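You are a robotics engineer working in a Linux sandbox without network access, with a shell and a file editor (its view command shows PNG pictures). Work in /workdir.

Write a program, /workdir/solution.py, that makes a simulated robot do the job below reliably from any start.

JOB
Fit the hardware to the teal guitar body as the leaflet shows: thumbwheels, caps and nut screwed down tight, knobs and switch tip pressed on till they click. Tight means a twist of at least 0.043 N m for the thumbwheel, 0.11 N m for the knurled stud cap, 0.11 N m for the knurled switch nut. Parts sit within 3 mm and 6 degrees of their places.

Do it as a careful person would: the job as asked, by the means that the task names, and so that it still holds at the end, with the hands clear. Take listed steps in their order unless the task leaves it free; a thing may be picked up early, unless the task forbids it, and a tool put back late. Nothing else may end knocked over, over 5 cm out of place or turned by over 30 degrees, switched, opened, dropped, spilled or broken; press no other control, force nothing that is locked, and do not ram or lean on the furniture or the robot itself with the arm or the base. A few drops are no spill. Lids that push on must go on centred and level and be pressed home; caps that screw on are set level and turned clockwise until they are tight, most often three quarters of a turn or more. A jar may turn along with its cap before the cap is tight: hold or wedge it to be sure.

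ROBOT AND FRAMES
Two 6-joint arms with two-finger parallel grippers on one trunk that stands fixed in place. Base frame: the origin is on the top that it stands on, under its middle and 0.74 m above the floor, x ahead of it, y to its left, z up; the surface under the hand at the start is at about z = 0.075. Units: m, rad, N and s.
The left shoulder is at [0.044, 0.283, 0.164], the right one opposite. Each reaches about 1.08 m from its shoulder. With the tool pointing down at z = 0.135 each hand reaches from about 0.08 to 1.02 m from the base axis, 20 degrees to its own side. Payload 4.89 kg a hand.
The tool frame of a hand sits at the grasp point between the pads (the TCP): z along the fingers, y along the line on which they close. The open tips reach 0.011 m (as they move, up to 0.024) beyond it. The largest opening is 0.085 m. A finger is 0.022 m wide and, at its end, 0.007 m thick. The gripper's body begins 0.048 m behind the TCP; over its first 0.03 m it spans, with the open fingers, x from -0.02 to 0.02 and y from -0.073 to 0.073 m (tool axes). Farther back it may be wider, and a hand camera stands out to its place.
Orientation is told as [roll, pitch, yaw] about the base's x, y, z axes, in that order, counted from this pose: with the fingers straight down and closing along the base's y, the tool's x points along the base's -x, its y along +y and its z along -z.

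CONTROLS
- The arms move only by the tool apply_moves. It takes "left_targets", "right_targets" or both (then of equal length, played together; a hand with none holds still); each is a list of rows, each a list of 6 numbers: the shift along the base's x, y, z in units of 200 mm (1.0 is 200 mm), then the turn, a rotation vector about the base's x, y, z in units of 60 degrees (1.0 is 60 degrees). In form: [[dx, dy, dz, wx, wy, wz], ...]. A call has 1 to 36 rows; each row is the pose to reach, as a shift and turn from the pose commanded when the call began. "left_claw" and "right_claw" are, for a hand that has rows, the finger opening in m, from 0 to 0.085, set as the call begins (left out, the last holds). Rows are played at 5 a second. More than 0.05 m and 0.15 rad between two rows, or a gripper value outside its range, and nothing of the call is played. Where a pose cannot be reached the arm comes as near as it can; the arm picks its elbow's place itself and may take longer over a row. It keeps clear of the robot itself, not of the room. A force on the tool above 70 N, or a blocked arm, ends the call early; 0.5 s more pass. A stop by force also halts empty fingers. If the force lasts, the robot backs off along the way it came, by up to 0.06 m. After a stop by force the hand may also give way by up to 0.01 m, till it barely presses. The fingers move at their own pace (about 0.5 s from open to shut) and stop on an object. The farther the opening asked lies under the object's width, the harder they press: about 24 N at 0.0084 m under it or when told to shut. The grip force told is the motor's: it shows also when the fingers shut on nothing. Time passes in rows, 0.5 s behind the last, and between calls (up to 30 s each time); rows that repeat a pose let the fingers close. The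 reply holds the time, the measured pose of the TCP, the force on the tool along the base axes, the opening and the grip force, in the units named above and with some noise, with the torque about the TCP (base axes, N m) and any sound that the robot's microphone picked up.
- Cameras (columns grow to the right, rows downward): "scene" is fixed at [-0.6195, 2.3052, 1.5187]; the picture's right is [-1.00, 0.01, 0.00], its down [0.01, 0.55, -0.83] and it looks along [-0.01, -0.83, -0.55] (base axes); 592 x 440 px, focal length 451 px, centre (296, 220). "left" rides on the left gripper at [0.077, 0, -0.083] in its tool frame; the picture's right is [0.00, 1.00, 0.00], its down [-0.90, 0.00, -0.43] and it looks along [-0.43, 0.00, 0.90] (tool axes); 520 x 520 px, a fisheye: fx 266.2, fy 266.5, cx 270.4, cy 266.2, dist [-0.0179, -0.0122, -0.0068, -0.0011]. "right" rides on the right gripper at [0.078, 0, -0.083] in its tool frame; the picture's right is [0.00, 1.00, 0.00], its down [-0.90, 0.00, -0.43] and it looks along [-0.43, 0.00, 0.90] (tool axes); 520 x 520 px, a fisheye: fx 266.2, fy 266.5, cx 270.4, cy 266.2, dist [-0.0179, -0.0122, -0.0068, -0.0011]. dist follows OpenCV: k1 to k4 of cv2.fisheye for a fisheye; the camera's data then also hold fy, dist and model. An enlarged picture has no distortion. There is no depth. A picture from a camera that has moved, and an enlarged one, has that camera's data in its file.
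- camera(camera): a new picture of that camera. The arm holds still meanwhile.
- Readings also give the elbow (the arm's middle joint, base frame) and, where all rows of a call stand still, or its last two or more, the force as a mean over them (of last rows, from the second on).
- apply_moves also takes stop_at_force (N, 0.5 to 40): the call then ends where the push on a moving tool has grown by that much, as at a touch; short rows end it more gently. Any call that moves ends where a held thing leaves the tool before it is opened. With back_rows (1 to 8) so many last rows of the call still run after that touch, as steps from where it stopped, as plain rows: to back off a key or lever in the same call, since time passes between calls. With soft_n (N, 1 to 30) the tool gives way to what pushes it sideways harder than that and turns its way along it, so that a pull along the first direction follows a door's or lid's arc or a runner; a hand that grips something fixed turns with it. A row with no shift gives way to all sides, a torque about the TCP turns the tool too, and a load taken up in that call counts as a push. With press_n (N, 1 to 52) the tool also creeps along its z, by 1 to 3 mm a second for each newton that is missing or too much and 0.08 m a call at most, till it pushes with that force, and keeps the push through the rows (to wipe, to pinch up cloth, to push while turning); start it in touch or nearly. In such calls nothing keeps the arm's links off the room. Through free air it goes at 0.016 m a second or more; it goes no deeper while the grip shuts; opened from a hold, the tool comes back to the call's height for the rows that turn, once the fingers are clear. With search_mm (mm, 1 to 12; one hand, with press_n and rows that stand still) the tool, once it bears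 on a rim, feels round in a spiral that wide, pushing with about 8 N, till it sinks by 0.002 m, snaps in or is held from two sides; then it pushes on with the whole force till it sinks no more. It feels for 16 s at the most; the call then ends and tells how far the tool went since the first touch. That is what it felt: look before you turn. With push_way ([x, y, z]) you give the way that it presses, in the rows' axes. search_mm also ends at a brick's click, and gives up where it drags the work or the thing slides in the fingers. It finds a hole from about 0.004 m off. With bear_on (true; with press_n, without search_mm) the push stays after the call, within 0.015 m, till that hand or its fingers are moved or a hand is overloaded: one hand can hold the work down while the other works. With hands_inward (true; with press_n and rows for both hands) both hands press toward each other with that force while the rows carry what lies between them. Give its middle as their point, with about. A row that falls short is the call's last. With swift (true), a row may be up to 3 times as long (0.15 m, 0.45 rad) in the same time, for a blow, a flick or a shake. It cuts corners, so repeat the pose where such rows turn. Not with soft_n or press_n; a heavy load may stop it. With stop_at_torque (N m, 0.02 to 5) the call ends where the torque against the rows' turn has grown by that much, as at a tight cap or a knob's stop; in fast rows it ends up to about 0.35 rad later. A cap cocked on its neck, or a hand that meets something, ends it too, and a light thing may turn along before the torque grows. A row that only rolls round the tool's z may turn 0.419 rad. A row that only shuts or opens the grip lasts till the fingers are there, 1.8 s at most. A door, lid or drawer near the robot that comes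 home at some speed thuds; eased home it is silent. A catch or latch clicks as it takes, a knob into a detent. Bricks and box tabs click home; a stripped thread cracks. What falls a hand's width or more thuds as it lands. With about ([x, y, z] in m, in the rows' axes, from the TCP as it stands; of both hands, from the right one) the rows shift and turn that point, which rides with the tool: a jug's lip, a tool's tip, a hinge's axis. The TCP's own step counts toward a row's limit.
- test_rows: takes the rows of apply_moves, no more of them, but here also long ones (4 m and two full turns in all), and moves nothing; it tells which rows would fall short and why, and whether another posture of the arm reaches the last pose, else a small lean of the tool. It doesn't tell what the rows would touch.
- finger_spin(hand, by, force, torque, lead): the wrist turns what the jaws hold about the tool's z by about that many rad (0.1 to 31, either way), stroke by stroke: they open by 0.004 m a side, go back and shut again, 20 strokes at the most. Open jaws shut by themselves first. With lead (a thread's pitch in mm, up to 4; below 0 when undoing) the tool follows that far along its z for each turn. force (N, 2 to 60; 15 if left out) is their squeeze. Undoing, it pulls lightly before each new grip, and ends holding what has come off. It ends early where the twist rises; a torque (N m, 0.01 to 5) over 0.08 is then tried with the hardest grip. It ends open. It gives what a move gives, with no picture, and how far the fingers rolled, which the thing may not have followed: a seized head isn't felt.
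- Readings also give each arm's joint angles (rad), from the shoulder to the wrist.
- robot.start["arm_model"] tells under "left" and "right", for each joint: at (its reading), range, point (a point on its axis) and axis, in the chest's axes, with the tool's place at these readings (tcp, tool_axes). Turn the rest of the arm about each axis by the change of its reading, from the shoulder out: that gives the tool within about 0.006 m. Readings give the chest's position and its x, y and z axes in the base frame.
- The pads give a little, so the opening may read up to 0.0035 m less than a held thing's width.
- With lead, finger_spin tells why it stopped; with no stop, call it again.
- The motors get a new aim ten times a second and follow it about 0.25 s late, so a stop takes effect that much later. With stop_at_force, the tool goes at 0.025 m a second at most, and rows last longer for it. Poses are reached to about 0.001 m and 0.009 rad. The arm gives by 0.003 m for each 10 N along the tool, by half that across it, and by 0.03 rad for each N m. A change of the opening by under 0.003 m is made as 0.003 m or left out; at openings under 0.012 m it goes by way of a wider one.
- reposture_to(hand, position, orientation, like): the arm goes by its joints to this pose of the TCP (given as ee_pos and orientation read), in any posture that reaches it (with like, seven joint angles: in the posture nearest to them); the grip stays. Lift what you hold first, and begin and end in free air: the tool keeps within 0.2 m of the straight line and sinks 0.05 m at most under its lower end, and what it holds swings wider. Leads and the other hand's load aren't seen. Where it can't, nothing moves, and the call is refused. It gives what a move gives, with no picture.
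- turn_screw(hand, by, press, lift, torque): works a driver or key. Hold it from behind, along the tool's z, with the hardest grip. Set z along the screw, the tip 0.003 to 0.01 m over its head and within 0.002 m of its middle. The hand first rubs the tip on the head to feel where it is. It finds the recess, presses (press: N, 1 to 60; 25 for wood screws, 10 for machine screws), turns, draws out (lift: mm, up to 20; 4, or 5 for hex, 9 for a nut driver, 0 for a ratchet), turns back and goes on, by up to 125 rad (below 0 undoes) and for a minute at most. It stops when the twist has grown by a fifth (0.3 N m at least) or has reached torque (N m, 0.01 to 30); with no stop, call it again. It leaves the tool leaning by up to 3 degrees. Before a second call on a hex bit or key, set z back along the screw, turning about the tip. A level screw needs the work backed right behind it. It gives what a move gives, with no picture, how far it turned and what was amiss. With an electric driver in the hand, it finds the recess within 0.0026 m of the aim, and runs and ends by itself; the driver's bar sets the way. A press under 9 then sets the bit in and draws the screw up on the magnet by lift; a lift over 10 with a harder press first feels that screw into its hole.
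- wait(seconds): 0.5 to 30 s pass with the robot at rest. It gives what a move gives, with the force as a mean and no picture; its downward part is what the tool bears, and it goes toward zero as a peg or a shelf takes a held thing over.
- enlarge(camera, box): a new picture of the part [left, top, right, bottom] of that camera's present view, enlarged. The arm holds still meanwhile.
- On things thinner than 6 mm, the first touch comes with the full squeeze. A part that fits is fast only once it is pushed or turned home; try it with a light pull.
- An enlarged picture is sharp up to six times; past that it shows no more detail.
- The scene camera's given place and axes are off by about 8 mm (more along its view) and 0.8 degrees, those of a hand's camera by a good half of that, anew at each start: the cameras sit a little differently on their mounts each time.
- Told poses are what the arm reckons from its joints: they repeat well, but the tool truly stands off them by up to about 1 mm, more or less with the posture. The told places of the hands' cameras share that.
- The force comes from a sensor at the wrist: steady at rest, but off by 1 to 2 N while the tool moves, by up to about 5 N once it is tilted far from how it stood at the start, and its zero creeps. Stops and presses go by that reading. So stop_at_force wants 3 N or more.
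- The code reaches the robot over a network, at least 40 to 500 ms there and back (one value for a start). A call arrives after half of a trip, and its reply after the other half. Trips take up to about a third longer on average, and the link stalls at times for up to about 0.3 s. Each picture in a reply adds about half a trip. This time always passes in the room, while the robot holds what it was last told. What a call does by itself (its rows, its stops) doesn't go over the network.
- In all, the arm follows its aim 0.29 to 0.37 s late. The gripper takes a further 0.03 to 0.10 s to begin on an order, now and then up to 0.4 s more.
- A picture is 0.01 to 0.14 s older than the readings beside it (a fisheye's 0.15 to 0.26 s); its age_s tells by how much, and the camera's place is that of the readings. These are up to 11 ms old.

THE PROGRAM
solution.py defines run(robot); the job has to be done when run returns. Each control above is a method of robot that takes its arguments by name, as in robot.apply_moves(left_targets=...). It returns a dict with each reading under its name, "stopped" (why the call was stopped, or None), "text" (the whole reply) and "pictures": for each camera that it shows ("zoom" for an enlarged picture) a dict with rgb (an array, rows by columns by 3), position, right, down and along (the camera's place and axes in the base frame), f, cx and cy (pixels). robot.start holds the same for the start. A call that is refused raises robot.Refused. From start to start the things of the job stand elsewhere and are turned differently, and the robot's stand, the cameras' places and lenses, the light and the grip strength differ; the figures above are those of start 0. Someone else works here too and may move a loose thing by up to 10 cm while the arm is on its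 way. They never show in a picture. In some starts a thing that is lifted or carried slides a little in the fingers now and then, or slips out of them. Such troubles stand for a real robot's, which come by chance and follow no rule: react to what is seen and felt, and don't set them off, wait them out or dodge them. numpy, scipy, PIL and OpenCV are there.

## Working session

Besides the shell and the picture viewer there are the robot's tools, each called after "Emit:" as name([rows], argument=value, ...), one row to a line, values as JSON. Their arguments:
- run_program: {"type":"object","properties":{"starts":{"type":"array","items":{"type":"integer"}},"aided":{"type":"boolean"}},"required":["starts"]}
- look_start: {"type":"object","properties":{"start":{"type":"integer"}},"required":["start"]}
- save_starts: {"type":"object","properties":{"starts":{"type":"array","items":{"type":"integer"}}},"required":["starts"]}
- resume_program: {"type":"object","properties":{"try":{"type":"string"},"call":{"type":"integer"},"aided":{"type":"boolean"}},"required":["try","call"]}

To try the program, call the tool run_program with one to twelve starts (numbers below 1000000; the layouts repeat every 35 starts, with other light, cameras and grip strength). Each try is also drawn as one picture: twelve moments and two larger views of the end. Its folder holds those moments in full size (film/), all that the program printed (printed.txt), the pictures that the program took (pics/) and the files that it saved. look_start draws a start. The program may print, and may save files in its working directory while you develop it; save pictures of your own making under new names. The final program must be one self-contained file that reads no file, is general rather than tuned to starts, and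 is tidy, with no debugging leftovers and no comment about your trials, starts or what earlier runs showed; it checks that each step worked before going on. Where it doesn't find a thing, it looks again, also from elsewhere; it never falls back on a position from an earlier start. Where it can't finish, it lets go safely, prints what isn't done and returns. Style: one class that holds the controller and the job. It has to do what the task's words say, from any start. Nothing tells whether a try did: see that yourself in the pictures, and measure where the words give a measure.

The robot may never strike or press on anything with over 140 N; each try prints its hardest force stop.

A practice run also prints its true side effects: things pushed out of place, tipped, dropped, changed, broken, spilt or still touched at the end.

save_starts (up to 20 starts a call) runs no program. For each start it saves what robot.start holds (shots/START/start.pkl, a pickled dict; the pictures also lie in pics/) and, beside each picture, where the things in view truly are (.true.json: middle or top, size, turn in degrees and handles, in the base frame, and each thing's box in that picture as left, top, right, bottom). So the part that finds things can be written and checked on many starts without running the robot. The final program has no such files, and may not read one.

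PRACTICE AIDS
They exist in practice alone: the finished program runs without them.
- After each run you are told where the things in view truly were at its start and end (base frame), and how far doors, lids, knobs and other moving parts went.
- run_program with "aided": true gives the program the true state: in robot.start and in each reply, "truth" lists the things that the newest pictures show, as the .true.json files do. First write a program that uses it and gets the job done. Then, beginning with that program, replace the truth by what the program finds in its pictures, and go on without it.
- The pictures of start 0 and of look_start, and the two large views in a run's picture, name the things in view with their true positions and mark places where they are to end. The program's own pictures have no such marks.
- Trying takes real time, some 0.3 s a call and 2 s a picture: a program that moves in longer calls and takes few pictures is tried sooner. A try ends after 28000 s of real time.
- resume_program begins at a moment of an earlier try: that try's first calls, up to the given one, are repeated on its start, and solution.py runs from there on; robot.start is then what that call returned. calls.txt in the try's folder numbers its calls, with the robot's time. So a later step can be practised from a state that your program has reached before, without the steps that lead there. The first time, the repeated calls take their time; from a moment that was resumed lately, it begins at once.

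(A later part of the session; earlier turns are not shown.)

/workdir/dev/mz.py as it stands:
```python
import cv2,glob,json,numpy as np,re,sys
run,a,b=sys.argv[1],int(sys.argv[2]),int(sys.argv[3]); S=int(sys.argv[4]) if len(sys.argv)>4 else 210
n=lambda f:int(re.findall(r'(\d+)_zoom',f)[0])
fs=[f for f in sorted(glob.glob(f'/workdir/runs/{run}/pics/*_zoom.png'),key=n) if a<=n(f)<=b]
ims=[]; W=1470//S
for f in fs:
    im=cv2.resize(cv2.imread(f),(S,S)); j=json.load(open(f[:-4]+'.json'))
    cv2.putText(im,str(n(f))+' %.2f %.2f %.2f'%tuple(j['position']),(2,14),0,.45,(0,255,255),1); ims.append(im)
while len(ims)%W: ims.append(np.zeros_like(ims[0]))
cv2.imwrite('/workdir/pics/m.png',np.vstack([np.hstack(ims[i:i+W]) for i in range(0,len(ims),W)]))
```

```bash
cd /workdir && python3 dev/mz.py 041_start29 800 915 360; cat src/50_control.py
```

```text
# ------------------------------------------------------------------------------------- robot

STRIPS = {"left": (1.14, 0.89, 0.64, 0.39, 0.14), "right": (-1.11, -0.86, -0.61, -0.36, -0.11)}
TILTS = (0.0, 0.15, 0.3, 0.45, 0.6, 0.75, 0.9, 1.05, 1.2, -0.15, -0.3, -0.45, -0.6)
MAST = cylinder(45, 900)
ALIKE = (0.025, 0.025, 0.025, 0.5, 0.2)
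RELEASE = 0.007
DRAG = 0.045
TRIES = 16


class Trouble(Exception):
    """A step did not go as it should."""


class GuitarFitter:
    """The robot's controller and the job."""

    def __init__(self, robot):
        self.robot = robot
        self.state = robot.start
        self.lens = {hand: robot.start["pictures"][hand] for hand in HANDS}
        self.base = {hand: complex(*robot.start["arm_model"][hand]["point"][0][:2]) for hand in HANDS}
        self.aim = {hand: self.tool(hand) for hand in HANDS}
        self.mount = {hand: self.told_mount(hand) for hand in HANDS}
        self.body = self.shelf = self.kit = self.board = self.load = self.working = None
        self.loose, self.fallen, self.mistaken, self.blocked = [], {"switch tip"}, [], []
        self.steps = leaflet()
        self.setbacks, self.able, self.clicked = 0, HANDS, False
        self.chance = np.random.default_rng(0)

    # ------------------------------------------------------------------------------ readings

    def tool(self, hand):
        axes = Rotation.from_euler("xyz", self.state[hand + "_orientation"]).as_matrix() @ DOWN
        return frame(self.state[hand + "_ee_pos"], axes)

    def height(self, hand):
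        return self.state[hand + "_ee_pos"][2]

    def gap(self, hand):
        return self.state[hand + "_finger_gap"]

    def stance(self, hand):
        """The commanded stance, its yaw counted on through half turns as the wrist counts it."""
        aim, joints = self.aim[hand], self.state[hand + "_joint angles"]
        yaw, rough = np.arctan2(-aim[0, 1], aim[1, 1]), SIDE[hand] * (joints[6] - joints[0])
        return np.r_[aim[:3, 3], rough + wrap(yaw - rough), np.arctan2(aim[:3, 2] @ forward(yaw), -aim[2, 2])]

    def told_mount(self, hand):
        lens = self.lens[hand]
        axes = Rotation.from_matrix(np.column_stack([lens["right"], lens["down"], lens["along"]]))
        return inverse(self.tool(hand)) @ frame(lens["position"], axes.as_matrix())

    # -------------------------------------------------------------------------------- motion

    def rows(self, hand, stances):
        """Stances as the rows of a call: shifts and turns from the commanded pose."""
        origin, rows, last = self.aim[hand], [], np.zeros(3)
        for stance in stances:
            short = Rotation.from_matrix(tool_axes(*stance[3:]) @ origin[:3, :3].T).as_rotvec()
            long = short * (1 - 2 * np.pi / (np.linalg.norm(short) + 1e-9))
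            last = short if np.linalg.norm(short - last) < np.linalg.norm(long - last) else long
            rows.append(np.r_[(stance[:3] - origin[:3, 3]) / 0.2, last / (np.pi / 3)].tolist())
        return rows

    def play(self, hand, stances, claw=None, **options):
        """One call of rows. Keeps track of the commanded pose, of clicks and of the load."""
        if claw is not None:
            options[hand + "_claw"] = float(np.clip(claw, 0, FULL_OPEN))
        rows, start = self.rows(hand, stances), spot(self.aim[hand])
        lead_in = np.linspace(0, rows[0], int(np.linalg.norm(rows[0][3:]) / 0.135) + 2)[1:-1].tolist()
        self.state = self.robot.apply_moves(**{hand + "_targets": lead_in + rows}, **options)
        self.clicked |= any(line.startswith("heard") and ("snap" in line or "click" in line)
                            for line in self.state["text"].split("\n"))
        aim, tool = pose_of(stances[-1]), self.tool(hand)
        if "stop_at_force" in options and self.state["stopped"]:
            aim[2, 3] = tool[2, 3]
        give = (4 + 0.3 * np.linalg.norm(self.state[hand + "_wrist_force"])) * MM
        astray = np.linalg.norm(tool[:3, 3] - aim[:3, 3]) > give or np.abs(tool - aim)[:3, :3].max() > 0.05
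        feeling, stopped = "stop_at_force" in options, self.state["stopped"]
        moved_by_itself = "press_n" in options or (stopped and astray if feeling else stopped or astray)
        self.aim[hand] = tool if moved_by_itself else aim
        if self.load and self.load.hand == hand and self.gap(hand) < self.load.gap - 3 * MM:
            self.lose_load(start)

    def follow(self, hand, waypoints, claw=None, step=0.04):
        """Moves through free air along straight lines."""
        corners = [self.stance(hand), *waypoints]
        stances = [each for start, end in zip(corners, corners[1:]) if np.abs(end - start).max() > 1e-4
                   for each in between(start, end, step)] + corners[-1:] * 2
        for first in range(0, len(stances), 22):
            chunk = stances[first:first + 22]
            self.play(hand, chunk + chunk[-1:], claw if first == 0 else None)
            if self.state["stopped"] or np.linalg.norm(self.tool(hand)[:3, 3] - chunk[-1][:3]) > 6 * MM:
                raise Trouble(f"the {hand} arm did not get where it was sent")

    def grip(self, hand, claw):
        self.follow(hand, [], claw)

    def feel(self, hand, goal, force, step=MM):
        """Moves straight up or down to a stance, or until the push has grown by force."""
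        start = self.stance(hand)
        stances = between(start, goal, max(step, abs(goal[2] - start[2]) / 32))
        self.play(hand, stances + stances[-1:] * 2, stop_at_force=force)

    def rise(self, hand, by):
        self.follow(hand, [self.stance(hand) + RAISE * by], step=0.012)

    def spin(self, hand, turns, pitch, twist, squeeze):
        """Turns what is between the fingers along its thread. Tells whether the twist was reached, and the roll."""
        self.state = self.robot.finger_spin(hand=hand, by=float(2 * np.pi * turns), force=squeeze, torque=float(twist),
                                            lead=float(np.sign(turns) * pitch / MM))
        self.aim[hand] = self.tool(hand)
        rolled = re.search(r"fingers rolled: *(-?[\d.]+)", self.state["text"])
        return "rose to the torque asked for" in self.state["text"], float(rolled[1]) if rolled else 0.0

    # ------------------------------------------------------------------------------ planning

    def obstacles(self, but=None):
        """Everything known to stand on the bench, as prisms, but for one thing or step."""
        solids = [MAST] + [cylinder(65, 230) + (base.real, base.imag, 0) for base in self.base.values()]
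        if self.body is None:
            return [prism(solid) for solid in solids]
        solids.append(box((self.shelf, 2), (-2, 2), (SHELF_TOP,)))
        solids += [box((self.shelf + 0.01 + depth, 2), (-2, 2), (SHELF_TOP + 1.4 * (depth + 0.025),))
                   for depth in np.arange(0, 0.2, 0.025)]
        if self.kit is not None:
            solids += [box((self.kit[0] + 0.015, 2), (-2, self.kit[1] - inset), (top,)) for inset, top in KIT_TIERS]
        if self.board is not None:
            solids.append(carry(self.board, BOARD))
            solids += [cylinder(6, PEG_TOP / MM) + peg for peg in carry(self.board, PEGS)
                       if but not in self.loose or abs(spot(but.pose) - complex(*peg[:2])) > 0.01]
        solids += [carry(self.body @ at(*place), cylinder(4, 22)) for place in POSTS + STUDS + SHAFTS + [SWITCH]]
        solids += [carry(self.site(step, step.final), step.shape.hull) for step in self.steps
                   if step.on and step is not but]
        solids += [carry(thing.pose, thing.shape.hull) for thing in self.loose if thing is not but]
        return [prism(solid) for solid in solids] + [(self.outline(5 * MM), BODY_TOP)]

    def site(self, step, foot=0.0):
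        return self.body @ step.site @ frame(UP * foot)

    def outline(self, margin=0.0):
        corners = BODY_OUTLINE @ [MM, 1j * MM]
        along = np.roll(corners, -1) - np.roll(corners, 1)
        return spot(self.body) + np.exp(1j * heading(self.body)) * (corners + 1j * margin * along / abs(along))

    def easy_yaw(self, hand, where):
        """The heading of the arm's plane with its wrist over a spot: the yaw that leaves the wrist unturned."""
        way = where - self.base[hand]
        return np.angle(way) + SIDE[hand] * np.arcsin(0.133 / max(abs(way), 0.14))

    def balls(self, hand, stance, gap, loaded):
        """The hand, wrist and forearm's end in a stance, with the load if asked, as points with radii."""
        pose = pose_of(stance)
        points = gripper_points(round(gap, 3))
        if loaded and self.load and self.load.hand == hand:
            hull = carry(self.load.held, self.load.shape.hull)
            points = np.vstack([points, hull, *((hull + np.roll(hull, k, axis=0)) / 2 for k in (1, 2))])
        joints = carry(pose, [(0, 0, -0.12), (0, 0, -0.18), (0, 0, -WRIST)])
        across = np.cross(forward(self.easy_yaw(hand, complex(*joints[-1, :2]))), UP)
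        inward = np.cross(across, pose[:3, 2])
        knee = joints[-1] + 0.1 * inward / np.linalg.norm(inward)
        joints = np.vstack([joints, knee, knee + SIDE[hand] * 0.127 * across])
        radii = np.array([0.04, 0.042, 0.05, 0.05, 0.055]) + (knee[2] < 0.19) * np.array([0, 0, 0, 0.012, 0.022])
        return np.block([[carry(pose, points) + 2 * MM * UP, np.zeros((len(points), 1))], [joints, radii[:, None]]])

    def room(self, hand, stances, gap, prisms, loaded=False):
        """For each stance, the room between the hand and the obstacles, and between the wrist and the bench."""
        balls = np.array([self.balls(hand, stance, gap, loaded) for stance in stances])
        return np.minimum(clearance(prisms, balls), (balls[:, -5:, 2] - balls[:, -5:, 3]).min(axis=1))

    def effort(self, hand, where):
        """How hard it is to have the wrist over a spot: near the arm's base, far off, or across past the mast."""
        reach, across = abs(where - self.base[hand]), -SIDE[hand] * self.easy_yaw(hand, where)
        return 25 * max(0.255 - reach, 0) + 8 * max(reach - 0.8, 0) + 8 * max(across - 0.92, 0) * (reach > 0.5)

    def strain(self, hand, stance):
        """How awkward a stance is for the arm."""
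        twist = abs(stance[3] - self.easy_yaw(hand, wrist(stance)))
        return 0.1 * twist + 10 * max(twist - 2.85, 0) + self.effort(hand, wrist(stance))

    def legs_in_reach(self, hand, stances):
        """How many legs of a way through these stances the arm can go without falling short."""
        corners = np.array([self.stance(hand), *stances])
        lengths = np.abs(np.diff(corners, axis=0) * (1, 1, 1, 0.25, 0.25)).max(axis=1)
        counts = 1 + (lengths / max(0.03, lengths.sum() / (36 - len(stances)))).astype(int)
        rows = [row for start, end, count in zip(corners, corners[1:], counts)
                for row in np.linspace(start, end, count + 1)[1:]]
        try:
            answer = self.robot.test_rows(**{hand + "_targets": self.rows(hand, rows)})["text"]
        except self.robot.Refused:
            return 0
        if "every row is in reach" in answer:
            return len(stances)
        short = re.search(r"row (\d+)", answer)
        return int(np.searchsorted(np.cumsum(counts), int(short[1]))) if short else 0

    def swing(self, hand, start, goal):
        """Upright stances that take the hand in a wide arc round its arm's base, from start's side to goal's."""
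        ways = [wrist(end) - self.base[hand] for end in (start, goal)]
        ends = [(np.angle(way), max(abs(way), 0.33), end[3]) for way, end in zip(ways, (start, goal))]
        stops = np.linspace(*ends, int(abs(ends[1][0] - ends[0][0]) / 0.5) + 2)
        spots = self.base[hand] + stops[:, 1] * np.exp(1j * stops[:, 0])
        return [np.array([where.real, where.imag, 0, yaw, 0]) for where, yaw in zip(spots, stops[:, 2])]

    def ways(self, hand, goal, prisms):
        """Clear ways to a stance: up, across and down; in an arc round the base; and that with upright ends."""
        start = self.stance(hand)
        if np.abs(goal - start)[:2].max() < 6 * MM and np.abs(goal - start)[3:].max() < 0.1:
            yield [np.r_[goal[:2], max(goal[2], start[2]), goal[3:]], goal]
            return
        arc_stops = self.swing(hand, start, goal)
        for stops in ([start, goal], arc_stops, [start, *arc_stops, goal]):
            for level in (0.1, 0.115, 0.15, 0.2, 0.26):
                legs = [np.r_[stop[:2], max(stop[2], level), stop[3:]] for stop in stops]
                legs = [start, *legs, goal] if stops is arc_stops else legs
                path = legs[:1] + [each for a, b in zip(legs, legs[1:]) for each in between(a, b, 0.015)]
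                room = self.room(hand, path, self.gap(hand), prisms, loaded=True)
                if room.min() >= max(min(0.012, room[0], room[-1]), 4 * MM):
                    yield legs + [goal]
                    break

    def ranked(self, hand, options, prisms):
        """The best of the options whose stances are all clear, best first.

        After setbacks the order is varied, so that things are seen and taken in another way, and
        stances like one in which the hand was blocked come late.
        """
        whims = 0.08 * min(self.setbacks, 4) * self.chance.random(len(options))
        for stance in self.blocked:
            whims += [1.5 * all(abs(option.stances[-1] - stance) < ALIKE) for option in options]
        strains = np.array([max(self.strain(hand, stance) for stance in option.stances) for option in options])
        costs, clear = strains + whims + [option.cost for option in options], {}
        for k in costs.argsort():
            if strains[k] < 1.2 and len(clear) < 200:
                room = self.room(hand, options[k].stances, options[k].gap, prisms).min()
                if room > (2.5 if self.setbacks < 3 else 1) * MM:
                    clear[options[k]] = costs[k] - 35 * min(room, 0.01)
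        return sorted(clear, key=clear.get)[:100]

    def go(self, hand, options, but=None):
        """Goes to the first stance of the best option whose stances are all clear and in reach.

        An option has stances, the gap of the fingers in them, and a cost. Returns it, or None.
        """
        if self.working not in (hand, None):
            self.park(self.working)
        empty = not (self.load and self.load.hand == hand)
        if empty and options and self.gap(hand) > options[0].gap + 0.01:
            self.grip(hand, options[0].gap)
        for option in self.ranked(hand, options, self.obstacles(but)):
            for way in self.ways(hand, option.stances[0], self.obstacles()):
                beyond = self.legs_in_reach(hand, way + option.stances[1:]) - len(way)
                if beyond == len(option.stances) - 1:
                    self.working = hand
                    self.follow(hand, way[:-1])
                    self.follow(hand, way[-1:], option.gap if empty else None)
                    return option
                if beyond >= 0:
                    break
        return None

    def go_to(self, hand, stance):
        return self.go(hand, [Record(stances=[np.array(stance, float)], gap=FULL_OPEN, cost=0)])

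    def parking(self, hand):
        middle = 0 if self.body is None else self.body[1, 3]
        out = max(0.42, SIDE[hand] * middle + 0.45)
        return np.array([0.42 - 0.4 * (out - 0.42), SIDE[hand] * out, 0.29, 0, 0])

    def park(self, hand):
        if not self.go_to(hand, self.parking(hand)):
            raise Trouble(f"there is no way to move the {hand} arm aside")
        self.working = None

    def yaws(self, hand, where, first=None, period=None):
        """The yaws within the wrist's range that differ from first by whole periods."""
        easy = self.easy_yaw(hand, where)
        first, period = easy if first is None else first, period or np.pi / 10
        return easy + wrap(first - easy + np.arange(0, 2 * np.pi - 1e-6, period))

    # ------------------------------------------------------------------------------ pictures

    def enlarge(self, hand, window):
        picture = self.robot.enlarge(camera=hand, box=[int(round(edge)) for edge in window])["pictures"]["zoom"]
        image, tool = cv2.GaussianBlur(picture["rgb"].astype(np.float32), (0, 0), 0.8), self.tool(hand)
        view = Record(image=image, f=picture["f"], centre=np.array([picture["cx"], picture["cy"]]),
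                      pose=tool @ self.mount[hand], tool=tool, clear=np.ones(image.shape[:2], bool))
        for block in gripper_blocks(self.gap(hand)):
            cover(view, carry(tool, block))
        return view

    def look(self, hand, points, margin):
        """An enlarged picture that shows these points and margin metres around them."""
        lens = self.lens[hand]
        local = carry(inverse(self.tool(hand) @ self.mount[hand]), np.atleast_2d(points))
        off_axis = np.linalg.norm(local[:, :2], axis=1, keepdims=True) + 1e-9
        angle = np.arctan2(off_axis, local[:, 2:])
        angle = angle * np.polyval([*lens["dist"][::-1], 1], angle ** 2)
        pixels = local[:, :2] / off_axis * angle * lens["f"] + [lens["cx"], lens["cy"]]
        border = margin * lens["f"] / np.linalg.norm(local, axis=1, keepdims=True)
        low, high = (pixels - border).min(axis=0), (pixels + border).max(axis=0)
        half = np.clip((high - low).max() / 2, 42, 170)
        middle = np.clip((low + high) / 2, half + 30, 490 - half)
        return self.enlarge(hand, [*(middle - half), *(middle + half)])

    def calibrate(self, hand):
        """Finds the camera's true mount from the edges of the open fingers. Returns how well they fit."""
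        fingers = [finger_edges(side) for side in (-1, 1)]
        both = joined(*(lambda eye, edges=edges: edges for edges in fingers))
        wide = self.enlarge(hand, (130, 270, 410, 430))
        wide.clear[:] = True
        poses = [shifted_onto_edges(wide, both, frame(wide.pose[:3, 2] * depth * MM) @ wide.tool, 0.01)
                 for depth in range(-18, 19, 2)]
        pose, _ = best_fit([wide], both, poses, (3, 3, 3, 0.015, 0.015, 0.015), (1.8, 1.3, 0.9, 0.7, 0.45))
        self.mount[hand] = inverse(pose) @ wide.pose
        close = [self.look(hand, carry(wide.tool, edges[:, :3]), 4 * MM) for edges in fingers]
        for view in close:
            view.clear[:] = True
        pose, quality = refine(close, both, wide.tool, (2, 2, 2, 0.015, 0.015, 0.015), (0.6, 0.4, 0.3, 0.25, 0.25))
        self.mount[hand] = inverse(pose) @ close[0].pose
        return quality
```

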